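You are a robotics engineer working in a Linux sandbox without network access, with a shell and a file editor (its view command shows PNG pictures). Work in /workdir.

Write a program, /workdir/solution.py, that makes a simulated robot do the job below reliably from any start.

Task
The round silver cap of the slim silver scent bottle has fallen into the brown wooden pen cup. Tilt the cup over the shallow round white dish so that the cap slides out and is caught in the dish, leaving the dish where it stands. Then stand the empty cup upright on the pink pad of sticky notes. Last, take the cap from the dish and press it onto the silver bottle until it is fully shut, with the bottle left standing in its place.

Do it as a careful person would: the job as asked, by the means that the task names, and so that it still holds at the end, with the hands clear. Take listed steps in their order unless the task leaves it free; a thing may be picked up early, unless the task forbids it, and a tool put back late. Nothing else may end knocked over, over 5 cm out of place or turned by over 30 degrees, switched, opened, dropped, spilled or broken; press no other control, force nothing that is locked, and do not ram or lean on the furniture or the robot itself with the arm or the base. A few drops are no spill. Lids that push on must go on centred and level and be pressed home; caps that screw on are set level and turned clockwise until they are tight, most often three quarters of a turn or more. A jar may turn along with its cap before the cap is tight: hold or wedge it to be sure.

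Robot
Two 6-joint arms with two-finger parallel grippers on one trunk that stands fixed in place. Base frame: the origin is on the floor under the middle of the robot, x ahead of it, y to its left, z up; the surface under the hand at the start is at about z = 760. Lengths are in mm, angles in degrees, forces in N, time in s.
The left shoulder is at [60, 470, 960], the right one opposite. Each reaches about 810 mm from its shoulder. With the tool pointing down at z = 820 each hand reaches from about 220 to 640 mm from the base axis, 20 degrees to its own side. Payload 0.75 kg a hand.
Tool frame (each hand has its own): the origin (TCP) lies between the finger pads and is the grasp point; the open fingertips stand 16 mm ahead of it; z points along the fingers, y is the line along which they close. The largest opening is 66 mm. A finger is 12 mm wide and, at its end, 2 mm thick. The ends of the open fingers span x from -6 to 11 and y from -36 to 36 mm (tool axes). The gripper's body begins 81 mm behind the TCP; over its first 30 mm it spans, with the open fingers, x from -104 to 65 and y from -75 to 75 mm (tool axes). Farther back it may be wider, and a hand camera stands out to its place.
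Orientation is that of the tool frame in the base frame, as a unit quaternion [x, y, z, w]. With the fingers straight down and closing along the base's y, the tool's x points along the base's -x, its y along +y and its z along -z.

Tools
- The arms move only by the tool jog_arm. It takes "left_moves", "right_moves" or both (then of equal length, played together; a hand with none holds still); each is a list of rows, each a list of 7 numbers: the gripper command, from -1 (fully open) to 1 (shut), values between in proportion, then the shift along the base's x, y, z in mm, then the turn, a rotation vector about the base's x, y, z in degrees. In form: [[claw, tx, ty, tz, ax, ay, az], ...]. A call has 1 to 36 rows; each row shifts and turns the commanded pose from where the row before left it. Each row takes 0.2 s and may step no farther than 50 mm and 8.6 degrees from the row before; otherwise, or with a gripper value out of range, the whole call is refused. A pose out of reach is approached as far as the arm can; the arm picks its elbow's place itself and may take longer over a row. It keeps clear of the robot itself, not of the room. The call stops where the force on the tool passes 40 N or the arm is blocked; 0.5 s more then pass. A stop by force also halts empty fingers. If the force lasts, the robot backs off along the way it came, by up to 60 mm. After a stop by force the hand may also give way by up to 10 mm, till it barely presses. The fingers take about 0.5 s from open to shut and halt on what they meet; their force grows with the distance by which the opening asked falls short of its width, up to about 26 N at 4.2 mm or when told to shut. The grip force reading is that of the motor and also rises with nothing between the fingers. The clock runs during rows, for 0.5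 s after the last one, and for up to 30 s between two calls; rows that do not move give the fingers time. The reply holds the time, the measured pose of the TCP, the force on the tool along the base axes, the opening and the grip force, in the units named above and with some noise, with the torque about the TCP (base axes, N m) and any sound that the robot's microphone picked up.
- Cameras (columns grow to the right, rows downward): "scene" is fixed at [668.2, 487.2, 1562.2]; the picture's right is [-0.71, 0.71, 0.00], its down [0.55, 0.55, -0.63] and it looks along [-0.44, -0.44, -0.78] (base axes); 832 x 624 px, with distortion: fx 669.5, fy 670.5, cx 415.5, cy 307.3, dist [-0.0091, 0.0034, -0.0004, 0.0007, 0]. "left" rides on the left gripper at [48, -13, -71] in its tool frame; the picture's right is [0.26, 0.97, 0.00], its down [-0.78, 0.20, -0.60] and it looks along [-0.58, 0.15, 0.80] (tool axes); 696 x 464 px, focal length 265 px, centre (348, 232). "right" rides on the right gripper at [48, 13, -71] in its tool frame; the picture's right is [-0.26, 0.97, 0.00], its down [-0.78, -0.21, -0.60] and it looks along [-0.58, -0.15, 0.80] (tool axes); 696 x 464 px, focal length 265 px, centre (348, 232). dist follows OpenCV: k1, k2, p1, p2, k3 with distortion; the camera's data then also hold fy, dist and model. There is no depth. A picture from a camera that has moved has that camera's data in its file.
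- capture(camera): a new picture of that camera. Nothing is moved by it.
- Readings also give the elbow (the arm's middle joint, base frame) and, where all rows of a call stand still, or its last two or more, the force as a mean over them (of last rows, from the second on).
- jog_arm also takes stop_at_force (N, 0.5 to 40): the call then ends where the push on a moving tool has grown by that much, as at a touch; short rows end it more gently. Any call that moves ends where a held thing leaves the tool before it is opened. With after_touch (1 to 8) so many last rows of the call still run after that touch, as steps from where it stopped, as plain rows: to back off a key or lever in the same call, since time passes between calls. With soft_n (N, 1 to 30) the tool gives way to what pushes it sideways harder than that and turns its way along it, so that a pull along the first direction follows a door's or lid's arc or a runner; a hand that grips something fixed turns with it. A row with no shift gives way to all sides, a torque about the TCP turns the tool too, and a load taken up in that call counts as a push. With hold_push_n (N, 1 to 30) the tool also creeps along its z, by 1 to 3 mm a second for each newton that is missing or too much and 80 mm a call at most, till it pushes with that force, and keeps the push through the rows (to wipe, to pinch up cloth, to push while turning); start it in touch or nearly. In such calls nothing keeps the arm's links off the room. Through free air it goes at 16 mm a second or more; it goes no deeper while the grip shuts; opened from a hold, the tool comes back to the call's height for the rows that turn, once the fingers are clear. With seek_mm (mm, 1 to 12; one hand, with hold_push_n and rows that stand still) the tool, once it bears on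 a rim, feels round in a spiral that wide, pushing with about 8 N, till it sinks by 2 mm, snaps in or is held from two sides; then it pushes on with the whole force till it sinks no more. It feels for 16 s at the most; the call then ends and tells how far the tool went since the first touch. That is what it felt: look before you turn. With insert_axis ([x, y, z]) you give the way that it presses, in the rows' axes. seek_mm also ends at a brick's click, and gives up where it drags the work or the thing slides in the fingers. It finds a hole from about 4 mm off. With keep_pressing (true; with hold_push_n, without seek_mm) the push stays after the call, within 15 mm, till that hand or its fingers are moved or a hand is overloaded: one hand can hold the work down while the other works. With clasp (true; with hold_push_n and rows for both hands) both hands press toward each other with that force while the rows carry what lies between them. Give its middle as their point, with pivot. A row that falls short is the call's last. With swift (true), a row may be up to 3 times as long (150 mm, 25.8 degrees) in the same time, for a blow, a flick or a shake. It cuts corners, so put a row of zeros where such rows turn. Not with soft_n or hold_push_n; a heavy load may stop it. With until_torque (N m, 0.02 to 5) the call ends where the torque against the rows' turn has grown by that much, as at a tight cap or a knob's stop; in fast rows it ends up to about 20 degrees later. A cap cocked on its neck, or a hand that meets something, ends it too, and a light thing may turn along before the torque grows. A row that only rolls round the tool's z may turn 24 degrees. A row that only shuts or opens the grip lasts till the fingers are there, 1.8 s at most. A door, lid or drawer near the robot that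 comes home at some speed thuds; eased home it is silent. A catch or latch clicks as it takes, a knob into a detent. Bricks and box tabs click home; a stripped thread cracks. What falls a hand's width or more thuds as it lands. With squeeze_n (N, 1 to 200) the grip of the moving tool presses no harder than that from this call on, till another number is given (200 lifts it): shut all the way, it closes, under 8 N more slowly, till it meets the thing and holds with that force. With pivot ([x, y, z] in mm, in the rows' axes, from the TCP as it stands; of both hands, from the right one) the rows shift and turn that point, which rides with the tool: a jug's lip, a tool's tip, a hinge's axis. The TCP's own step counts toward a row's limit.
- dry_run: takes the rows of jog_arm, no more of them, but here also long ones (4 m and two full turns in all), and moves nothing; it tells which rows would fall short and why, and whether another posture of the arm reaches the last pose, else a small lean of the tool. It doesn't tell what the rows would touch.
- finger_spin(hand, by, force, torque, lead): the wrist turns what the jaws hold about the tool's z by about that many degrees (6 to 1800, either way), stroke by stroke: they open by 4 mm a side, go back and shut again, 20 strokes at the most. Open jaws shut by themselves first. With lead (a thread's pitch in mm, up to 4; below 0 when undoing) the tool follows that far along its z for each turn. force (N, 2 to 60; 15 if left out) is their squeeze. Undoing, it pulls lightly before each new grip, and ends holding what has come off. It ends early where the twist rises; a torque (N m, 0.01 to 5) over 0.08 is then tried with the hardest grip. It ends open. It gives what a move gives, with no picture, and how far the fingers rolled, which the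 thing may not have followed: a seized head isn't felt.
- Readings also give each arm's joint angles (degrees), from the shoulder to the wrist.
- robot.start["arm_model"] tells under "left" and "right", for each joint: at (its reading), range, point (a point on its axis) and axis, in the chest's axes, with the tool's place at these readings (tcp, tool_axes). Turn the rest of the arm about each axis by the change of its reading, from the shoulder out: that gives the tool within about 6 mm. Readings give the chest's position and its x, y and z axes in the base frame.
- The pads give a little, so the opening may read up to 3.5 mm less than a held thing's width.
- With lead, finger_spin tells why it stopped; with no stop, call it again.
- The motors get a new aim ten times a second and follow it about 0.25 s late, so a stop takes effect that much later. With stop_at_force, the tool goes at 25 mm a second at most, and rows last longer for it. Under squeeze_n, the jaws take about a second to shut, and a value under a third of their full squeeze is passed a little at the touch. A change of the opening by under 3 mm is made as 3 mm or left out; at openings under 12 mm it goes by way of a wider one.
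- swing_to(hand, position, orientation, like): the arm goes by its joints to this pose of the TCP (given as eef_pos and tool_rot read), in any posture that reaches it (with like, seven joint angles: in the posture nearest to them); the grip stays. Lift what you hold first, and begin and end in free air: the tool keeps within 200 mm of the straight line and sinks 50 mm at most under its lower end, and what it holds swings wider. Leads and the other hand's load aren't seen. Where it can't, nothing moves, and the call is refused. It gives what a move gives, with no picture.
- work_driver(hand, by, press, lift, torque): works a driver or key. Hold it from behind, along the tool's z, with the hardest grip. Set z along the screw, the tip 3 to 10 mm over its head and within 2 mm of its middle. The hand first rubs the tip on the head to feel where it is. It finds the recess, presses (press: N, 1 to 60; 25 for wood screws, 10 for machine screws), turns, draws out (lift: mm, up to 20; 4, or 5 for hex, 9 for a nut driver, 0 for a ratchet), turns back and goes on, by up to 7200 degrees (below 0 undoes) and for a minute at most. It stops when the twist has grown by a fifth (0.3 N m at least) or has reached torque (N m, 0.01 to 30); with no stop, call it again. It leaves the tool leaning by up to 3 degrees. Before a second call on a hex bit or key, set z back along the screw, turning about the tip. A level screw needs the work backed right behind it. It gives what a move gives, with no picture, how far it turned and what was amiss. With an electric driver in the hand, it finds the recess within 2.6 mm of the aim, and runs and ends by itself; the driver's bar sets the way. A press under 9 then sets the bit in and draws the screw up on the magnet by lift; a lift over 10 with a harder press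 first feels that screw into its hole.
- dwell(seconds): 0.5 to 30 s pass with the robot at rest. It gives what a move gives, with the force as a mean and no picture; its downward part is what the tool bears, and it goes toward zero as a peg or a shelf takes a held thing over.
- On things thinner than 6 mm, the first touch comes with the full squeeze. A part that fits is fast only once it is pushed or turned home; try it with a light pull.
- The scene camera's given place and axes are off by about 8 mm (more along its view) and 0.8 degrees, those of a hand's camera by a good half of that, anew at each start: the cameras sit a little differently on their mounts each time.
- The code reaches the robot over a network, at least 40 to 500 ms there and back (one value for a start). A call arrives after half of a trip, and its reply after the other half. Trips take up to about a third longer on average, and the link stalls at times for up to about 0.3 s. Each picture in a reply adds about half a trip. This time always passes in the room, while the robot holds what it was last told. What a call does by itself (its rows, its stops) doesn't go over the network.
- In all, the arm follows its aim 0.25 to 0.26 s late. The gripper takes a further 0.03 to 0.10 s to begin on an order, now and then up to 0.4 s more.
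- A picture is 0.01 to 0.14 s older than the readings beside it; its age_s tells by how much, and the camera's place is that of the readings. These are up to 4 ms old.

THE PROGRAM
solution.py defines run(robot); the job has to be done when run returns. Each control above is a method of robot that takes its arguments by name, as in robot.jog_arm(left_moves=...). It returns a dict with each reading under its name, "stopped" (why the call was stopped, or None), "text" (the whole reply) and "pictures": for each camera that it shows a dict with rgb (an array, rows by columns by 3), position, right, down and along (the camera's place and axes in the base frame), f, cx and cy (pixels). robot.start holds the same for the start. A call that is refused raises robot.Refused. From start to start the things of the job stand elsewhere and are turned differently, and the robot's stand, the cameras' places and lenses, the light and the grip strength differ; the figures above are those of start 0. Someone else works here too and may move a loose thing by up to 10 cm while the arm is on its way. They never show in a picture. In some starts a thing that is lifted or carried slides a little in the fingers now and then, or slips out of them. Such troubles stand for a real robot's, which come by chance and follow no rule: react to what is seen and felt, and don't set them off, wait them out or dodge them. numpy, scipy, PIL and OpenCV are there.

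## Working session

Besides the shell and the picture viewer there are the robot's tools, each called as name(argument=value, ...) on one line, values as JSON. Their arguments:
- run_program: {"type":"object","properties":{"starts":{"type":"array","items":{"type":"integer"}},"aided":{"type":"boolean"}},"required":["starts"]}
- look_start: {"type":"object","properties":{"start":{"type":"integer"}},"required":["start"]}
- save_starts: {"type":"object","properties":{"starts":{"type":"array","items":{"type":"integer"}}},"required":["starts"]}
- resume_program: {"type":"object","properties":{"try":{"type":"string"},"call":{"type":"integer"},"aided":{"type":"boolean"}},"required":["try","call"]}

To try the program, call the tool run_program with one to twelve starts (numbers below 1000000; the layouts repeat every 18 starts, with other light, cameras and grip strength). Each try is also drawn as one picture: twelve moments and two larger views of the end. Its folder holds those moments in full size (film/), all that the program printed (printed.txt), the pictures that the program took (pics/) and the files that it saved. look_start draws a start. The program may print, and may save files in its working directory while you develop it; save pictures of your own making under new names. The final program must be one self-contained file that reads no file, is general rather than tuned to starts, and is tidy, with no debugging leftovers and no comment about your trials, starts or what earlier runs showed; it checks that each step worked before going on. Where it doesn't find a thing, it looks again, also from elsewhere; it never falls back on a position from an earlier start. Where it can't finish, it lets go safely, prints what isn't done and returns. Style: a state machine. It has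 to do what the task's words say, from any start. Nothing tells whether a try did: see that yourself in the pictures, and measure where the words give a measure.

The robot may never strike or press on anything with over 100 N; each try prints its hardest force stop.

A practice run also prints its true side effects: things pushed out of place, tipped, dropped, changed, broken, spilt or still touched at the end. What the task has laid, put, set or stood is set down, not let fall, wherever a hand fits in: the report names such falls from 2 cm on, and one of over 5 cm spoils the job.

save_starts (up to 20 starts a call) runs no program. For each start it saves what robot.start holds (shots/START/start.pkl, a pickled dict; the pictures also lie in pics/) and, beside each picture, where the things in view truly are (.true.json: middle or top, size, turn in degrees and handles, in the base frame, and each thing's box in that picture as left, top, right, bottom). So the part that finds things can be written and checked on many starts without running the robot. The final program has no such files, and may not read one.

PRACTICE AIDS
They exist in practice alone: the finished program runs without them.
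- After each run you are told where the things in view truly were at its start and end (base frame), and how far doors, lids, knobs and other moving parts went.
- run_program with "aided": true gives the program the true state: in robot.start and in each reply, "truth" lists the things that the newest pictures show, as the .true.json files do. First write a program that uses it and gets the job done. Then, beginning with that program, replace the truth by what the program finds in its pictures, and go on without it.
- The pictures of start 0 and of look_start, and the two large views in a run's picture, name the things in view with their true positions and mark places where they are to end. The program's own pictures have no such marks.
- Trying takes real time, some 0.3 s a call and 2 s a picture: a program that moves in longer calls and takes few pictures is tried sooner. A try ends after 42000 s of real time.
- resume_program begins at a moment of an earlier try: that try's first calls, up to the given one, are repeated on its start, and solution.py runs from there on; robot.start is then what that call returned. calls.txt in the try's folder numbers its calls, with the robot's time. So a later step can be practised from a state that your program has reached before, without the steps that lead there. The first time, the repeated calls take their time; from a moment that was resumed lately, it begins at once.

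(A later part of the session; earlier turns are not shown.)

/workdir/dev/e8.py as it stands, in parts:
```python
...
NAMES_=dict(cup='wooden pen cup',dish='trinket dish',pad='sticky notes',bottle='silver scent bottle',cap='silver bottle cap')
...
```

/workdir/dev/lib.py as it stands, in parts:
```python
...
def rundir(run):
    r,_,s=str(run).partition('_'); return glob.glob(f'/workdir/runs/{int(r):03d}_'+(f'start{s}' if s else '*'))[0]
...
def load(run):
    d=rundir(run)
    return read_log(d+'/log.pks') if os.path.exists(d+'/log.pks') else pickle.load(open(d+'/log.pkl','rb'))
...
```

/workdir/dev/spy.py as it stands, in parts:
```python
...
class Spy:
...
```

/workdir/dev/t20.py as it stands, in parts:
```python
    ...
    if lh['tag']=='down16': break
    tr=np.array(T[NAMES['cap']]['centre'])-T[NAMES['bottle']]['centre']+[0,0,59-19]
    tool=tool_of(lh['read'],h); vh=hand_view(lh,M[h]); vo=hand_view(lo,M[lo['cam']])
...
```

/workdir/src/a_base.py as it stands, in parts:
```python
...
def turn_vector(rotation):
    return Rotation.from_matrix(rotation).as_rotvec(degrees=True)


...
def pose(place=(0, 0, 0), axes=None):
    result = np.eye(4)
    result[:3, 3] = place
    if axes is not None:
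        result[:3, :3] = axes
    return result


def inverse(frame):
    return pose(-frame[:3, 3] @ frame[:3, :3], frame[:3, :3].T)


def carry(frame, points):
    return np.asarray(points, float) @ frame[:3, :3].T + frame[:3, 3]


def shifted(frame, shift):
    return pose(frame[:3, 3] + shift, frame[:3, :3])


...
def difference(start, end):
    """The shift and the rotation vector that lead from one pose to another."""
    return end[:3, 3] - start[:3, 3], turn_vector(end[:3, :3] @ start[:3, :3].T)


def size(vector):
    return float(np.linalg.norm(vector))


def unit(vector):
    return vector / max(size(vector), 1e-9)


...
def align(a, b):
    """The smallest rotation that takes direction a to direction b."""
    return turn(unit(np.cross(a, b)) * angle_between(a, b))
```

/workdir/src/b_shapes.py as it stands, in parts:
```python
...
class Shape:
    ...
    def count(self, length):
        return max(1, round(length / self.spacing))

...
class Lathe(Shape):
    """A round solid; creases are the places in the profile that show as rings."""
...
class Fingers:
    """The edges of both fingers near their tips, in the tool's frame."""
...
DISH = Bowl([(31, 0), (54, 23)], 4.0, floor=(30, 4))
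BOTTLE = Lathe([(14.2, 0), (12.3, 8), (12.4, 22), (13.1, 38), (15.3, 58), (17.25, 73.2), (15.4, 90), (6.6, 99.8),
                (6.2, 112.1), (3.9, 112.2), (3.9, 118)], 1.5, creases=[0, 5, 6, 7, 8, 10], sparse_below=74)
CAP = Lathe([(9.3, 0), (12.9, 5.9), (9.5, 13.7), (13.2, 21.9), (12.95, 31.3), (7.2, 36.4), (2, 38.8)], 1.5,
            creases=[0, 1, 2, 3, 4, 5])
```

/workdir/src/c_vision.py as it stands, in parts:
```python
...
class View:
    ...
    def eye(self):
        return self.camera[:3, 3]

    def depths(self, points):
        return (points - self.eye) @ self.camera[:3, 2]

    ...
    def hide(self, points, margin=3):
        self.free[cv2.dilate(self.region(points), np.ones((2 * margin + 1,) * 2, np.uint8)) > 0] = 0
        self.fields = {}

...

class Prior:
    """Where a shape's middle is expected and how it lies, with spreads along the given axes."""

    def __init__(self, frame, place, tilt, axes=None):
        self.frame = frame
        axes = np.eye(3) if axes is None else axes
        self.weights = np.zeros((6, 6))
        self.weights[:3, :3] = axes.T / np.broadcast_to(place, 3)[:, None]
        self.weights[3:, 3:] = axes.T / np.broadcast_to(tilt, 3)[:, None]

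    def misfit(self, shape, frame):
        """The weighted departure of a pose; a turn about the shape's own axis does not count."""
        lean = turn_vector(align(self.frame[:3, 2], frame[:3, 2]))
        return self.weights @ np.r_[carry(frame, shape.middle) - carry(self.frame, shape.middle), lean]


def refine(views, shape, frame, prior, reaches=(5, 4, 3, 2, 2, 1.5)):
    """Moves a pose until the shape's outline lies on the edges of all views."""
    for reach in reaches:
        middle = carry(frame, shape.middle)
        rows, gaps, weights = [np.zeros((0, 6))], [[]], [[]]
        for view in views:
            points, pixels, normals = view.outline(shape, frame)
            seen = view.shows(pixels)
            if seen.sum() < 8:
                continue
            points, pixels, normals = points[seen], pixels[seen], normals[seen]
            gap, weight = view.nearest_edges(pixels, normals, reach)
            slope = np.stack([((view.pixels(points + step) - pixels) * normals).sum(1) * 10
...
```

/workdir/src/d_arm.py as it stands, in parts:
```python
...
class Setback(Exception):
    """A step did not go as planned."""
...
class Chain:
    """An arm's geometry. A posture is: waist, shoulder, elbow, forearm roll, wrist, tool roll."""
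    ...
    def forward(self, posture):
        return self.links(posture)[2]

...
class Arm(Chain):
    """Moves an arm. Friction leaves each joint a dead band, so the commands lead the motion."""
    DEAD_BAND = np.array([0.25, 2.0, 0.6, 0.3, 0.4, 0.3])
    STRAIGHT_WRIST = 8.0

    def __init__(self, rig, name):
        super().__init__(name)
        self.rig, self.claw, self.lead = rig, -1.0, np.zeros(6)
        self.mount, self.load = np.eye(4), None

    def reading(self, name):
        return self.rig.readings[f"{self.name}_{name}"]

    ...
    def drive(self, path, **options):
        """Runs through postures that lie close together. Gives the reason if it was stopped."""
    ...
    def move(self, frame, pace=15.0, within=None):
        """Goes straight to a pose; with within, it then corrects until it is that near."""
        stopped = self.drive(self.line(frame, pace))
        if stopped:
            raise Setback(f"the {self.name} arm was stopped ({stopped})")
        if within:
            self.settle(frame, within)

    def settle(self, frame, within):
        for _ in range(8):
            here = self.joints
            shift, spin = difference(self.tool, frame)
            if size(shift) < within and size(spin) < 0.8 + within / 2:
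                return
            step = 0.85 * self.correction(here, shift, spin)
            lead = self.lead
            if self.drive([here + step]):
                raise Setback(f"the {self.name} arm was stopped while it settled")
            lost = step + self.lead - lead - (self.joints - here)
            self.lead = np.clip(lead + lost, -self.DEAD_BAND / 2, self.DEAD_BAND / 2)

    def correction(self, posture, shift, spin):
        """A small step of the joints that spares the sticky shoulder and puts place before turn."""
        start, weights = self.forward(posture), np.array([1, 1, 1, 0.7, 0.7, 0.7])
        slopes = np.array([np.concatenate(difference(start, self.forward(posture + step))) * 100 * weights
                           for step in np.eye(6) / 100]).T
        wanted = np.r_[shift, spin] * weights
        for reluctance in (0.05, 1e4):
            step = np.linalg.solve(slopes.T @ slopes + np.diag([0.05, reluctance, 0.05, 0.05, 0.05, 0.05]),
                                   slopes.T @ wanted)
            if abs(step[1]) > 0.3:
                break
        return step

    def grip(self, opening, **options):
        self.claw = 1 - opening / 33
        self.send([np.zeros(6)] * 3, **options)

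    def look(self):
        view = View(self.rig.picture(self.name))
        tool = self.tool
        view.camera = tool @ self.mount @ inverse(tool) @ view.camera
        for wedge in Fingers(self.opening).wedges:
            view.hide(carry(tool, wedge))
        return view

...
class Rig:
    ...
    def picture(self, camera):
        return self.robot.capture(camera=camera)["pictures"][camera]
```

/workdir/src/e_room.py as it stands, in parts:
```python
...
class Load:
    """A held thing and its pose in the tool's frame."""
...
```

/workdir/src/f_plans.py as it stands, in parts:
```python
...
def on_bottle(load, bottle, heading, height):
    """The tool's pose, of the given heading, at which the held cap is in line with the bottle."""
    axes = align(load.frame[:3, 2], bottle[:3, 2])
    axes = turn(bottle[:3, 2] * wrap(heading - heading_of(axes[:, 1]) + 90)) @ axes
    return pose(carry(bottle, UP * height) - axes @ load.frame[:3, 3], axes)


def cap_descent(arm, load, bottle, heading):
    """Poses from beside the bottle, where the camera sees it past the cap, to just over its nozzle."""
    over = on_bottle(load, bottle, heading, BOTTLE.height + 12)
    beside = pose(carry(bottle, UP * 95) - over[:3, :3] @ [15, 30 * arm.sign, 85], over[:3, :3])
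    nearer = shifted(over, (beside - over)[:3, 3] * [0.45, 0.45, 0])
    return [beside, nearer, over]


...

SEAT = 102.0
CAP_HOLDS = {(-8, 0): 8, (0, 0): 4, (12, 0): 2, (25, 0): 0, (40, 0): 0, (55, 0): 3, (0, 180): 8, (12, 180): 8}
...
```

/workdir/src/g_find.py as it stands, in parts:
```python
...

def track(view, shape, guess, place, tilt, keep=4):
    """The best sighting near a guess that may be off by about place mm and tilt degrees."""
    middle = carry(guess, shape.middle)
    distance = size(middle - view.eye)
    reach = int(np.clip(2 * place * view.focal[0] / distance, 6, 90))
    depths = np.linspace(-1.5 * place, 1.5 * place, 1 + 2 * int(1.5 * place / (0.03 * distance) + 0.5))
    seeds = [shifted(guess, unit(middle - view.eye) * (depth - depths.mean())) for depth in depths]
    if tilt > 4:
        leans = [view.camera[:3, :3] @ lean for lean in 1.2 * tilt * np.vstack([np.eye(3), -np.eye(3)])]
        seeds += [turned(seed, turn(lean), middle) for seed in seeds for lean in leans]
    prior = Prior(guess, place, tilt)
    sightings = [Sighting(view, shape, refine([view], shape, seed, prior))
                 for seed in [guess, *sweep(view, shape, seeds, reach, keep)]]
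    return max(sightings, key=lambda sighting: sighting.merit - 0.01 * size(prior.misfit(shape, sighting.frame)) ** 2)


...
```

View /workdir/tmp/m.png

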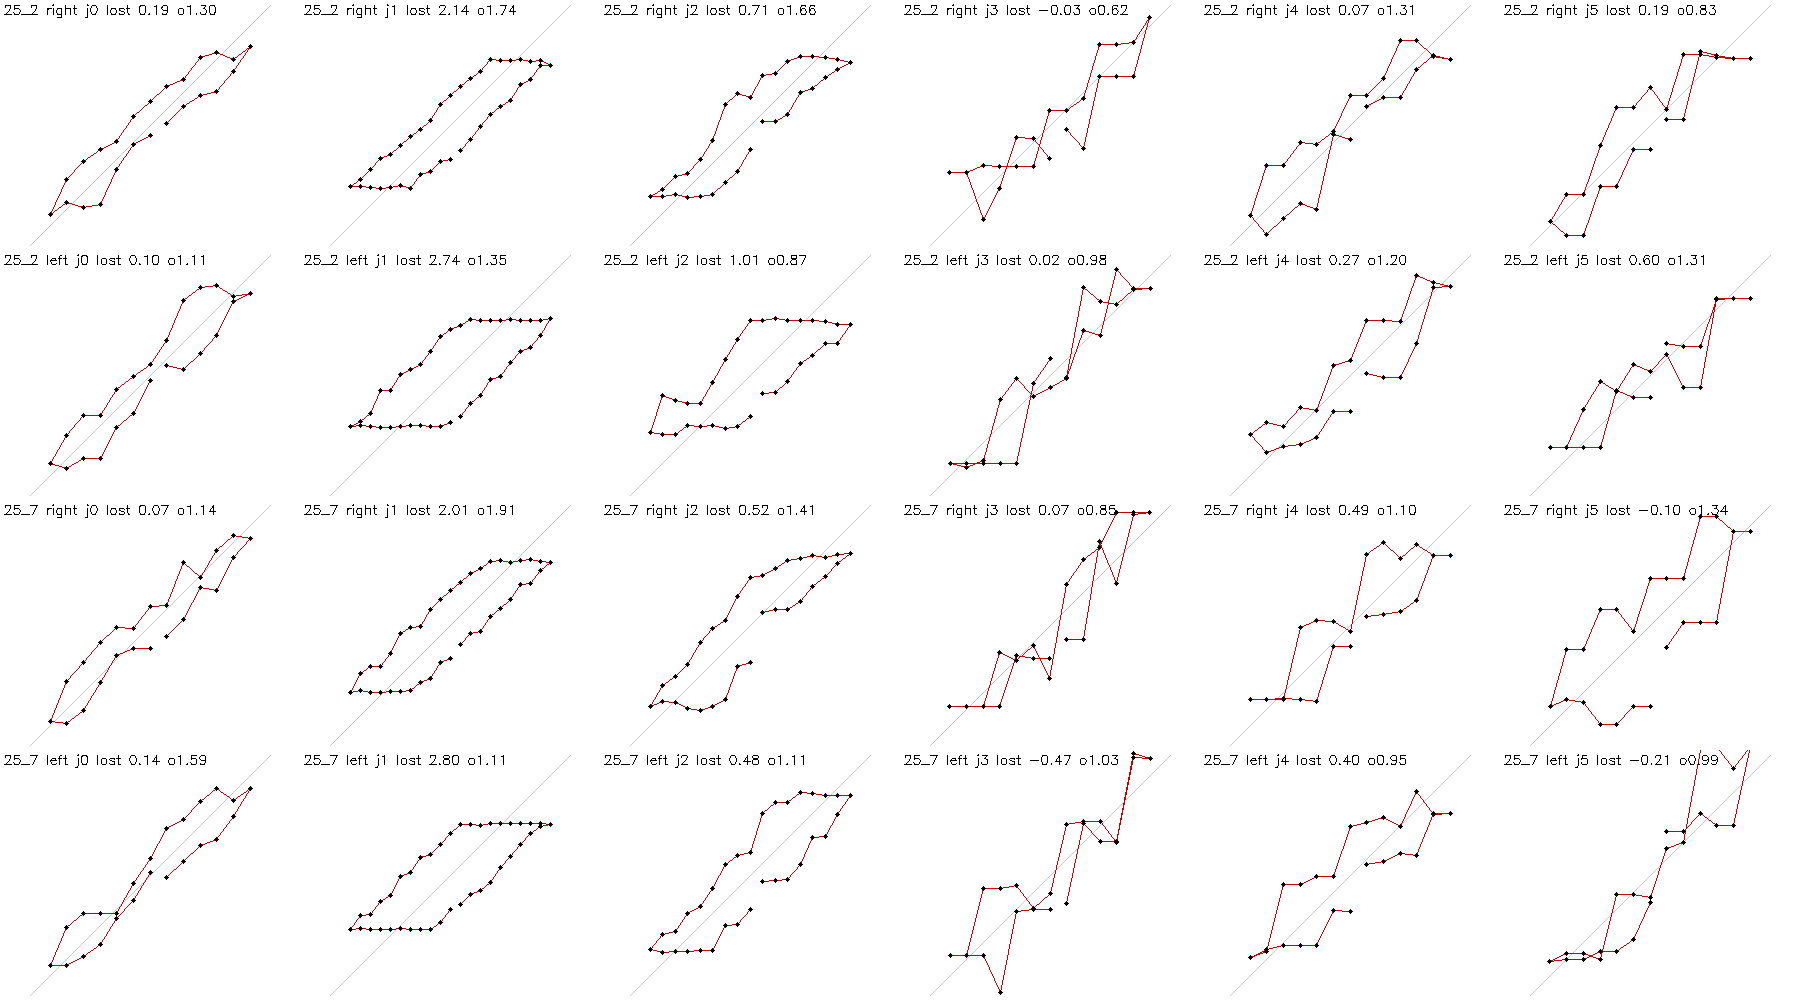

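```bash
cd /workdir/dev && python3 - <<'E'
from lib import *
D=pickle.load(open(rundir('25_2')+'/id.pkl','rb')); a=Chain('left')
d=[x for x in D if x[0]=='left' and x[1] in(0,4)]
for x in d[:20]+d[24:40]: print(x[1],x[2],x[4],(x[3]-x[4]),a.forward(x[3])[:3,3]-a.forward(x[2])[:3,3])
E
```

```text
0 [ 56.14  38.92  84.97  -0.8  -35.17   0.39] [ 56.2  38.2  85.    0.  -35.   -0.3] [-0.05 -0.15  0.2  -0.11 -0.2   0.09] [0.36 1.69 8.78]
0 [ 56.24  38.92  84.97  -0.8  -35.17   0.39] [ 56.2  38.2  84.8  -0.6 -35.    0.2] [-0.07 -0.08  0.15 -0.18 -0.25  0.21] [0.86 1.15 9.98]
0 [ 56.34  38.92  84.97  -0.8  -35.17   0.39] [ 56.2  38.4  84.6  -0.6 -35.    0.2] [ 0.02 -0.09  0.07  0.17 -0.04 -0.12] [2.05 0.81 9.28]
0 [ 56.44  38.92  84.97  -0.8  -35.17   0.39] [ 56.4  38.5  84.5  -0.3 -35.    0.1] [-0.07 -0.15  0.25 -0.25 -0.16  0.26] [1.65 0.77 8.58]
0 [ 56.54  38.92  84.97  -0.8  -35.17   0.39] [ 56.6  38.5  84.5   0.  -35.   -0.2] [-0.06 -0.16  0.22 -0.07 -0.08  0.09] [1.44 0.52 8.68]
0 [ 56.64  38.92  84.97  -0.8  -35.17   0.39] [ 56.6  38.6  84.3  -0.5 -35.    0.3] [-0.02 -0.13  0.21  0.   -0.05  0.01] [ 1.64 -0.12  8.58]
0 [ 56.54  38.92  84.97  -0.8  -35.17   0.39] [ 56.6  38.6  84.3  -0.7 -35.1   0.4] [-0.04 -0.1   0.21 -0.07 -0.12  0.07] [ 0.34 -0.98  8.88]
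0 [ 56.44  38.92  84.97  -0.8  -35.17   0.39] [ 56.6  38.6  84.3  -0.9 -35.1   0.5] [ 0.03 -0.08  0.18  0.24 -0.1  -0.13] [-1.05 -2.03  8.88]
0 [ 56.34  38.92  84.97  -0.8  -35.17   0.39] [ 56.6  38.6  84.3  -0.4 -35.3   0.2] [ 0.02 -0.09  0.19  0.16 -0.09 -0.  ] [-1.25 -2.09  9.58]
0 [ 56.24  38.92  84.97  -0.8  -35.17   0.39] [ 56.5  38.6  84.3  -0.4 -35.3   0.2] [ 0.04 -0.1   0.16  0.03 -0.05  0.11] [-1.64 -2.45  9.78]
0 [ 56.14  38.92  84.97  -0.8  -35.17   0.39] [ 56.3  38.7  84.2  -0.7 -35.3   0.4] [-0.   -0.1   0.19 -0.28 -0.13  0.31] [-1.14 -2.41  9.28]
0 [ 56.04  38.92  84.97  -0.8  -35.17   0.39] [ 56.1  38.7  84.2  -1.1 -35.3   0.7] [ 0.06 -0.14  0.2   0.13 -0.05 -0.07] [-0.73 -2.08  9.48]
0 [ 55.94  38.92  84.97  -0.8  -35.17   0.39] [ 56.1  38.7  84.2  -0.5 -35.3   0.5] [-0.01 -0.12  0.18 -0.03 -0.06 -0.05] [-0.22 -1.84  9.38]
0 [ 55.84  38.92  84.97  -0.8  -35.17   0.39] [ 56.   38.7  84.2  -0.5 -35.3   0.5] [ 0.01 -0.11  0.2  -0.16 -0.08  0.06] [-0.71 -2.11  9.28]
0 [ 55.74  38.92  84.97  -0.8  -35.17   0.39] [ 55.9  38.7  84.2  -0.9 -35.3   0.6] [-0.05 -0.14  0.2   0.09 -0.02  0.02] [-0.4  -1.88  9.38]
0 [ 55.64  38.92  84.97  -0.8  -35.17   0.39] [ 55.8  38.7  84.1  -0.5 -35.    0.1] [ 0.05 -0.06  0.22  0.18 -0.2  -0.11] [-0.39 -2.25  8.68]
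0 [ 55.54  38.92  84.97  -0.8  -35.17   0.39] [ 55.8  38.7  84.1  -0.4 -34.9   0. ] [-0.07 -0.09  0.19 -0.06 -0.17  0.15] [-0.37 -2.32  8.78]
0 [ 55.44  38.92  84.97  -0.8  -35.17   0.39] [ 55.6  38.7  84.1  -0.8 -34.9   0.2] [-0.04 -0.17  0.29 -0.03 -0.19  0.08] [-0.46 -2.    8.98]
0 [ 55.54  38.92  84.97  -0.8  -35.17   0.39] [ 55.6  38.7  84.1  -0.8 -34.9   0.2] [-0.07 -0.15  0.29 -0.2  -0.24  0.29] [ 0.53 -1.32  8.98]
0 [ 55.64  38.92  84.97  -0.8  -35.17   0.39] [ 55.6  38.7  84.1  -0.8 -35.1   0.3] [-0.01 -0.1   0.22  0.03 -0.21 -0.  ] [ 1.41 -0.95  9.48]
4 [ 56.04  38.92  84.97  -0.8  -34.97   0.39] [ 56.1  38.7  83.6  -0.3 -35.1  -0.1] [ 0.   -0.09  0.18  0.09 -0.11 -0.13] [ 2.06 -2.27 13.97]
4 [ 56.04  38.92  84.97  -0.8  -34.77   0.39] [ 56.1  38.7  83.6  -0.2 -35.1  -0.3] [-0.01 -0.04  0.17 -0.02 -0.15  0.09] [ 2.14 -2.26 14.27]
4 [ 56.04  38.92  84.97  -0.8  -34.57   0.39] [ 56.1  38.7  83.6  -0.2 -35.1  -0.3] [-0.02 -0.04  0.18 -0.05 -0.16  0.11] [ 2.23 -2.16 14.97]
4 [ 56.04  38.92  84.97  -0.8  -34.37   0.39] [ 56.1  38.7  83.6   0.  -34.7  -0.3] [-0.02 -0.07  0.2  -0.05 -0.15  0.06] [ 2.52 -1.96 14.47]
4 [ 56.04  38.92  84.97  -0.8  -34.17   0.39] [ 56.1  38.7  83.6  -0.8 -34.1   0.4] [ 0.01 -0.1   0.19  0.16 -0.07  0.01] [ 1.31 -2.86 13.17]
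4 [ 56.04  38.92  84.97  -0.8  -33.97   0.39] [ 56.1  38.7  83.7  -1.  -34.    0.5] [-0.02 -0.07  0.2  -0.01 -0.17  0.12] [ 0.8  -2.86 12.56]
4 [ 56.04  38.92  84.97  -0.8  -34.17   0.39] [ 56.1  38.7  83.7  -1.  -34.    0.5] [ 0.01 -0.08  0.2   0.17 -0.11 -0.1 ] [ 0.81 -2.86 11.87]
4 [ 56.04  38.92  84.97  -0.8  -34.37   0.39] [ 56.1  38.7  83.8  -1.  -34.    0.5] [ 0.02 -0.12  0.2   0.18 -0.02 -0.03] [ 0.62 -2.66 10.57]
4 [ 56.04  38.92  84.97  -0.8  -34.57   0.39] [ 56.1  38.7  83.8   0.  -34.5  -0.2] [-0.03 -0.05  0.13 -0.05 -0.08  0.19] [ 2.43 -1.66 11.47]
4 [ 56.04  38.92  84.97  -0.8  -34.77   0.39] [ 56.1  38.7  83.8   0.  -34.5  -0.2] [-0.04 -0.04  0.12 -0.07 -0.07  0.21] [ 2.54 -1.66 10.77]
4 [ 56.04  38.92  84.97  -0.8  -34.97   0.39] [ 56.1  38.7  83.8   0.  -34.5  -0.2] [-0.04 -0.04  0.12 -0.07 -0.07  0.21] [ 2.56 -1.67 10.07]
4 [ 56.04  38.92  84.97  -0.8  -35.17   0.39] [ 56.1  38.7  83.8  -0.9 -35.    0.6] [-0.01 -0.11  0.24 -0.08 -0.05  0.11] [ 0.57 -2.48 10.98]
4 [ 56.04  38.92  84.97  -0.8  -35.37   0.39] [ 56.1  38.7  83.8  -0.9 -35.    0.6] [ 0.02 -0.1   0.24  0.1  -0.11  0.03] [ 0.59 -2.49 10.28]
4 [ 56.04  38.92  84.97  -0.8  -35.57   0.39] [ 56.1  38.8  83.8   0.  -35.5   0. ] [-0.03 -0.18  0.22 -0.13 -0.15  0.07] [ 2.2  -1.4  11.38]
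4 [ 56.04  38.92  84.97  -0.8  -35.77   0.39] [ 56.1  38.8  83.8   0.2 -35.5  -0.2] [-0.02 -0.2   0.24 -0.11 -0.11  0.2 ] [ 2.42 -1.21 10.68]
4 [ 56.04  38.92  84.97  -0.8  -35.97   0.39] [ 56.1  38.7  83.8  -0.6 -35.7   0. ] [ 0.   -0.04  0.2   0.02 -0.14  0.07] [ 1.14 -2.23 10.39]
```

```bash
cd /workdir && python3 - <<'E'
s=open('src/b_shapes.py').read()
a=s.index('BOTTLE = Lathe'); b=s.index('CAP = Lathe')
s=s[:a]+'''BOTTLE = Lathe([(14.6, 0), (12.6, 8), (12.7, 23), (13.4, 39), (15.6, 60), (17.6, 75.4), (15.75, 92.7), (6.7, 102.8),
                (6.3, 115.5), (4.0, 115.6), (4.0, 121.5)], 1.5, creases=[0, 5, 6, 7, 8, 10], sparse_below=76)
'''+s[b:]
open('src/b_shapes.py','w').write(s)
E
cd dev; sed -i 's/+\[0,0,59-19\]/+[0,0,59-19-1.3]/' t20.py; python3 t20.py 20
```

```text
beside     0.75 0.54/0.82 0.36 0.62 true [-11.  -79.  115.7] obs [-12.78 -77.63 114.83] [ 1.33 -0.86] hold [ -9.68 -78.4  118.39] [-3.49 -0.62] fused [-11.09 -81.38] read [-15.29 -70.13 114.79]
h135       0.72 0.59/0.06 0.43 0.63 true [  4.  -12.  152.7] obs [  2.87  -9.35 151.74] [-3.74 -2.23] hold [  5.82 -12.35 150.5 ] [-0.61 -1.49] fused [  4.84 -13.72] read [  0.61  -2.24 152.2 ]
h128       0.72 0.81/0.36 0.37 0.70 true [ -1.    1.  131.7] obs [ -1.94   3.77 130.88] [-2.62 -2.28] hold [ -0.94  -1.23 131.03] [-1.89 -2.23] fused [-0.09 -0.33] read [ -4.21   9.99 131.37]
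h124       0.70 0.60/0.41 0.38 0.67 true [  0.    0.  125.7] obs [ -0.71   2.46 124.86] [-2.49 -1.78] hold [  1.11  -1.23 124.59] [-1.11 -3.47] fused [ 1.   -1.34] read [ -3.44   8.95 125.39]
over       0.71 0.72/0.37 0.33 0.71 true [  0.    0.  123.7] obs [ -0.53   2.53 122.18] [1.93 1.02] hold [  1.84  -0.55 122.73] [-1.02 -3.89] fused [ 1.18 -1.27] read [ -3.02   8.92 123.64]
side       0.69 0.70/0.39 0.33 0.70 true [  0.    0.  123.7] obs [ -0.37   2.35 122.23] [1.7  0.31] hold [  1.19  -0.75 122.71] [-1.3  -2.85] fused [ 1.08 -0.87] read [ -3.31   9.32 123.44]
side       0.71 0.73/0.39 0.35 0.58 true [  1.   -1.  120.7] obs [  0.81   1.39 119.91] [-0.86 -1.45] hold [  2.71  -0.62 120.57] [-1.36 -3.2 ] fused [ 2.05 -1.36] read [ -2.31   8.91 121.06]
side(0, 0) 0.71 0.71/0.37 0.38 0.60 true [  1.    1.  122.7] obs [  0.95   3.35 122.49] [ 0.71 -2.29] hold [  2.68   1.3  121.06] [ 0.14 -4.23] fused [2.14 0.71] read [ -3.61  12.79 122.84]
down4      0.65 0.56/0.37 0.40 0.59 true [  1.    2.  120.7] obs [  1.76   3.75 120.16] [ 0.22 -3.86] hold [  3.45   1.75 119.45] [ 1.2  -3.15] fused [2.92 1.17] read [ -3.31  13.28 120.09]
down8      0.70 0.61/0.35 0.38 0.60 true [  0.    3.  116.7] obs [ -0.36   4.81 116.83] [ 0.93 -2.91] hold [  1.63   1.32 115.62] [ 0.26 -0.29] fused [1.35 1.02] read [ -5.01  14.59 116.85]
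down12     0.70 0.55/0.34 0.41 0.55 true [  0.    3.  116.7] obs [ -0.53   5.38 117.15] [-1.39 -0.81] hold [  2.84   2.26 115.3 ] [-2.25  1.3 ] fused [1.53 0.85] read [ -3.66  14.18 117.44]
```

View /workdir/tmp/m.png

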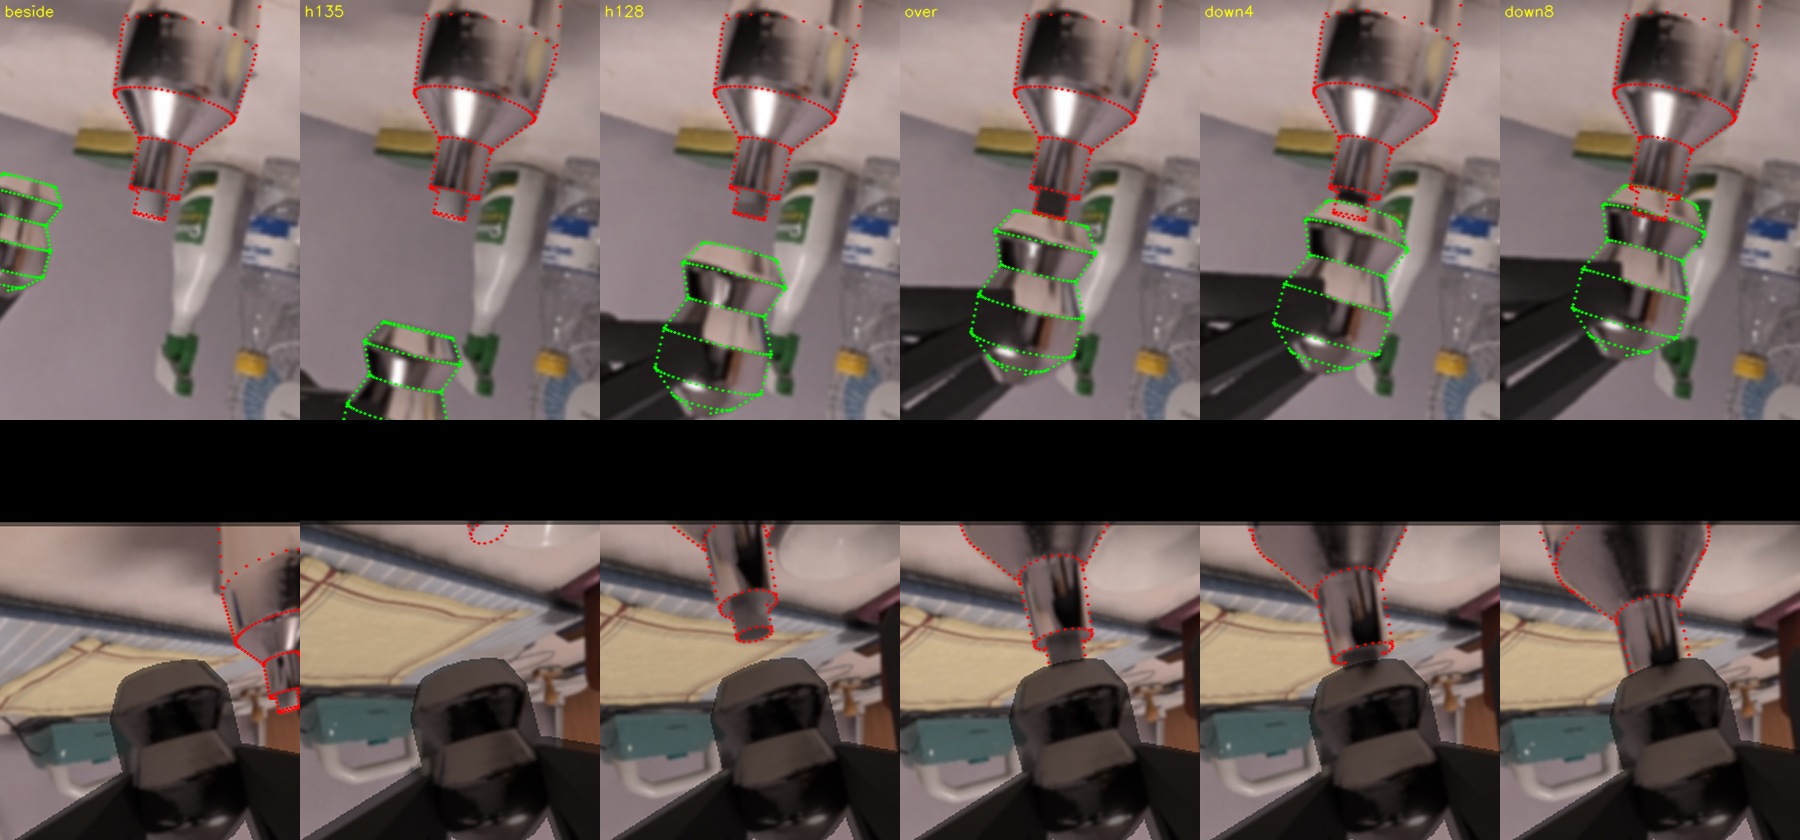

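```bash
cd /workdir && cat > src/i_gauge.py <<'E'
# ---------------------------------------------------------------- the cap over the bottle

class Gauge:
    """Keeps track of the bottle as the hand that holds the cap has to aim at it. That hand's camera
    measures well across its line of sight; the other hand's camera supplies the depth."""

    def __init__(self, holder, bottle):
        self.holder, self.bottle = holder, bottle
        self.watcher = self.watched = None

    @property
    def cap(self):
        return self.holder.tool @ self.holder.load.frame

    @property
    def offset(self):
        """Where the cap's foot is from the bottle's foot, along the base's axes set upright on the bottle."""
        return align(self.bottle[:3, 2], UP) @ (self.cap[:3, 3] - self.bottle[:3, 3])

    def post(self, watcher, guess):
        seen = track(watcher.look(), BOTTLE, guess, 14, 2.5, keep=8)
        if seen.fit > GOOD_FIT[BOTTLE]:
            self.watcher, self.watched = watcher, seen.frame
        return seen

    def measure(self, view, doubt):
        """Follows the bottle in the holder's picture. Gives whether it was seen there."""
        view.hide(carry(self.cap, CAP.hull), 2)
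        seen = track(view, BOTTLE, self.bottle, doubt, 1 + doubt / 10, keep=8, pivot=UP * NECK)
        self.info = [seen.fit, seen.share]
        if seen.fit < GOOD_FIT[BOTTLE] - 0.05 or seen.share < 0.2:
            return False
        self.bottle = seen.frame
        if self.watcher:
            self.cross_check(unit((self.bottle[:3, 3] - view.eye) * [1, 1, 0]))
        return True

    def cross_check(self, depth):
        view = self.watcher.look()
        over = pose(self.watched[:3, 3], align(self.bottle[:3, 2], self.watched[:3, 2])) @ pose(-self.bottle[:3, 3])
        for wedge in Fingers(self.holder.opening).wedges:
            view.hide(carry(over @ self.holder.tool, wedge), 2) if self.faces(view, over, wedge) else None
        cap = track(view, CAP, over @ self.cap, 2.5, 2, pivot=np.zeros(3))
        view.hide(carry(cap.frame, CAP.hull), 2)
        bottle = track(view, BOTTLE, self.watched, 2, 1, pivot=UP * NECK)
        self.info += [cap.fit, bottle.fit, 0]
        if min(cap.fit, bottle.fit) > 0.35:
            self.watched = bottle.frame
            across = unit(np.cross(bottle.frame[:3, 3] - view.eye, UP))
            seen = align(bottle.frame[:3, 2], UP) @ (cap.frame[:3, 3] - bottle.frame[:3, 3])
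            error = (self.offset - seen) @ across / (depth @ across)
            self.info[-1] = error
            self.bottle = shifted(self.bottle, depth * np.clip(error, -5, 5))

    def faces(self, view, over, wedge):
        return view.depths(carry(over @ self.holder.tool, wedge[0])) < view.depths(carry(over @ self.cap, UP * 24))


NECK = 116.8
E
python3 - <<'E'
s=open('/workdir/src/c_vision.py').read()
a=s.index('class Prior'); b=s.index('def refine')
s=s[:a]+'''class Prior:
    """Where a shape is expected, with the spreads of its place and of its lean. The place is that of
    the pivot, a point in the shape's frame, or else that of its middle."""

    def __init__(self, frame, place, tilt, pivot=None):
        self.frame, self.pivot = frame, pivot
        self.weights = np.diag(1 / np.r_[np.broadcast_to(place, 3), np.broadcast_to(tilt, 3)])

    def centre(self, shape, frame):
        return carry(frame, shape.middle if self.pivot is None else self.pivot)

    def misfit(self, shape, frame):
        """The weighted departure of a pose; a turn about the shape's own axis does not count."""
        lean = turn_vector(align(self.frame[:3, 2], frame[:3, 2]))
        return self.weights @ np.r_[self.centre(shape, frame) - self.centre(shape, self.frame), lean]


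'''+s[b:]
s=s.replace('''    for reach in reaches:
        middle = carry(frame, shape.middle)
''','''    for reach in reaches:
        middle = prior.centre(shape, frame)
''')
open('/workdir/src/c_vision.py','w').write(s)
s=open('/workdir/src/g_find.py').read()
s=s.replace('''def track(view, shape, guess, place, tilt, keep=4):
    """The best sighting near a guess that may be off by about place mm and tilt degrees."""
    middle = carry(guess, shape.middle)
''','''def track(view, shape, guess, place, tilt, keep=4, pivot=None):
    """The best sighting near a guess that may be off by about place mm and tilt degrees."""
    prior = Prior(guess, place, tilt, pivot)
    middle = prior.centre(shape, guess)
''').replace('''    prior = Prior(guess, place, tilt)
    sightings''','''    sightings''')
open('/workdir/src/g_find.py','w').write(s)
s=open('/workdir/src/d_arm.py').read()
a=s.index('    def settle(self'); b=s.index('    def grip(self')
s=s[:a]+'''    def settle(self, frame, within):
        for _ in range(8):
            shift, spin = difference(self.tool, frame)
            if size(shift) < within and size(spin) < 1.2 + within / 2:
                return
            self.nudge(0.85 * shift, 0.85 * spin)

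    def nudge(self, shift, spin, reluctance=None, **options):
        """A small step that puts place before turn, and spares the sticky shoulder if it can."""
        here, lead = self.joints, self.lead
        start, weights = self.forward(here), np.array([1, 1, 1, 0.7, 0.7, 0.7])
        slopes = np.array([np.concatenate(difference(start, self.forward(here + step))) * 100 * weights
                           for step in np.eye(6) / 100]).T
        for damping in (reluctance or 0.05, 1e4):
            step = np.linalg.solve(slopes.T @ slopes + np.diag([0.05, damping, 0.05, 0.05, 0.05, 0.05]),
                                   slopes.T @ (np.r_[shift, spin] * weights))
            if abs(step[1]) > 0.3:
                break
        if self.drive([here + step], **options):
            raise Setback(f"the {self.name} arm was stopped in a small step")
        lost = step + self.lead - lead - (self.joints - here)
        self.lead = np.clip(lead + lost, -self.DEAD_BAND / 2, self.DEAD_BAND / 2)

'''+s[b:]
s=s.replace("DEAD_BAND = np.array([0.25, 2.0, 0.6, 0.3, 0.4, 0.3])","DEAD_BAND = np.array([0.2, 2.2, 0.6, 0.2, 0.4, 0.2])")
open('/workdir/src/d_arm.py','w').write(s)
s=open('/workdir/src/f_plans.py').read()
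s=s.replace("SEAT = 102.0","SEAT = 105.0").replace("BOTTLE.height + 12)","BOTTLE.height + 8)")
open('/workdir/src/f_plans.py','w').write(s)
E
cat > dev/e18.py <<'E'
import sys; sys.path.insert(0,'/workdir/dev')
from lib import *
from e8 import tell,NAMES_
from e10 import drive
import e13,traceback
class Dev(e13.Dev):
    def m(s,tag,doubt=2):
        r=s.rig.robot; r.tag=tag; a=s.arm; g=s.g; v=a.look(); c=track(v,CAP,g.cap,1.5,2); a.load=Load(CAP,inverse(a.tool)@c.frame); pred=g.offset
        ok=g.measure(v,doubt); T=r.truth; ct,b=T[NAMES_['cap']],T[NAMES_['bottle']]; d=np.array(ct['centre'])-b['centre']+[0,0,59-19-1.3]
        print(f"{r.calls:3d} {tag:8s}",int(ok),round(c.fit,2),np.round(g.info,2),'pred',pred,'off',g.offset,'lean',turn_vector(align(g.bottle[:3,2],g.cap[:3,2]))[:2].round(1),'true',d,ct['tilt'],b['tilt'],'Fz',a.reading('force')[2]); return ok
    def aimat(s,h,off=(0,0)): return shifted(on_bottle(s.arm.load,s.g.bottle,s.plan.heading,h),[*off,0])
    def fit_cap(s):
        a=s.arm; s.g=g=Gauge(a,s.layout[BOTTLE]); print('heading',s.plan.heading,a.joints); p=g.post(s.obs,s.layout[BOTTLE]); print('post',p.fit,p.frame[:3,3])
        w=g.watcher; g.watcher=None; s.m('beside',18)
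        a.move(cap_descent(a,a.load,g.bottle,s.plan.heading)[1],8,within=3); s.m('nearer',5)
        a.move(s.aimat(128),8,within=2); g.watcher=w; s.m('over',3)
        rng=np.random.default_rng(1)
        for k in range(14):
            an=rng.uniform(0,6.28); off=np.array([np.cos(an),np.sin(an)])*(0,1,1.5,2,2.5)[k%5]
            a.move(s.aimat(121,off),5); s.m('high')
            for n in range(8):
                sh,sp=difference(a.tool,s.aimat(119,off))
                if size(sh[:2])<.5 and abs(sh[2])<.8: break
                a.nudge(.8*sh,.5*sp)
            s.m(f'hover{n}'); print('      want',off)
            for h in(116,113.5):
                sh,sp=difference(a.tool,s.aimat(h,off)); sh[2]=max(sh[2],-3.5); a.nudge(sh*[.5,.5,1],sp*0,1e4); s.m(f'down{h}')
            print('      IN' if g.offset[2]<115.5 else '      BLOCKED')
            a.nudge(UP*5,np.zeros(3),1e4); a.nudge(UP*3,np.zeros(3),1e4); s.m('up',3)
def run(robot):
    so=sys.stdout; sys.stdout=open('dbg.txt','w',buffering=1)
    try:
        job=Dev(Spy(robot)); job.out=so; drive(job,job.resumed)
    except Exception: traceback.print_exc(file=sys.stdout); print(traceback.format_exc()[-200:],file=so)
    finally: sys.stdout=so
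E
cp dev/e18.py solution.py
```

```text
(no output)
```

resume_program(try="014_start2", call=71, aided=true)

```text
start 2: the program ran to its end; ended at 375 s after 336 calls; force stops 0; side effects: chrome scent/cap is still touched; picture: runs/026_start2/film.png
truly, at the start (base frame, mm): wooden pen cup middle [422.0, 152.0, 812.0], turned -168.0 degrees; trinket dish middle [495.0, 41.0, 772.0], turned -1.0 degrees; sticky notes middle [561.0, 240.0, 765.0], turned 5.0 degrees; silver scent bottle middle [429.0, -139.0, 819.0], turned -4.0 degrees; silver bottle cap middle [422.0, 152.0, 787.0], turned -168.0 degrees
truly, at the end (base frame, mm): wooden pen cup middle [563.0, 238.0, 822.0], turned -132.0 degrees; trinket dish middle [495.0, 41.0, 772.0], turned -1.0 degrees; sticky notes middle [561.0, 240.0, 765.0], turned 5.0 degrees; silver scent bottle middle [429.0, -139.0, 819.0], turned -4.0 degrees; silver bottle cap middle [431.0, -140.0, 903.0], turned 154.0 degrees; mug middle [695.0, -380.0, 807.0], turned -80.0 degrees; teaspoon middle [590.0, -420.0, 767.0], turned -78.0 degrees; mug middle [765.0, -280.0, 807.0], turned -125.0 degrees; creased handkerchief middle [768.0, 47.0, 777.0], its own corners [[626.0, 185.0, 778.0], [628.0, -74.0, 780.0], [893.0, -80.0, 777.0], [891.0, 179.0, 781.0]], 100% lying open; table ironing board middle [765.0, 50.0, 768.0], turned -90.0 degrees
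truly, parts that move: dial turns from 0 (shut) to 355 (open) degrees: 0 at the start, 0 to 0 on the way, 0 at the end
```

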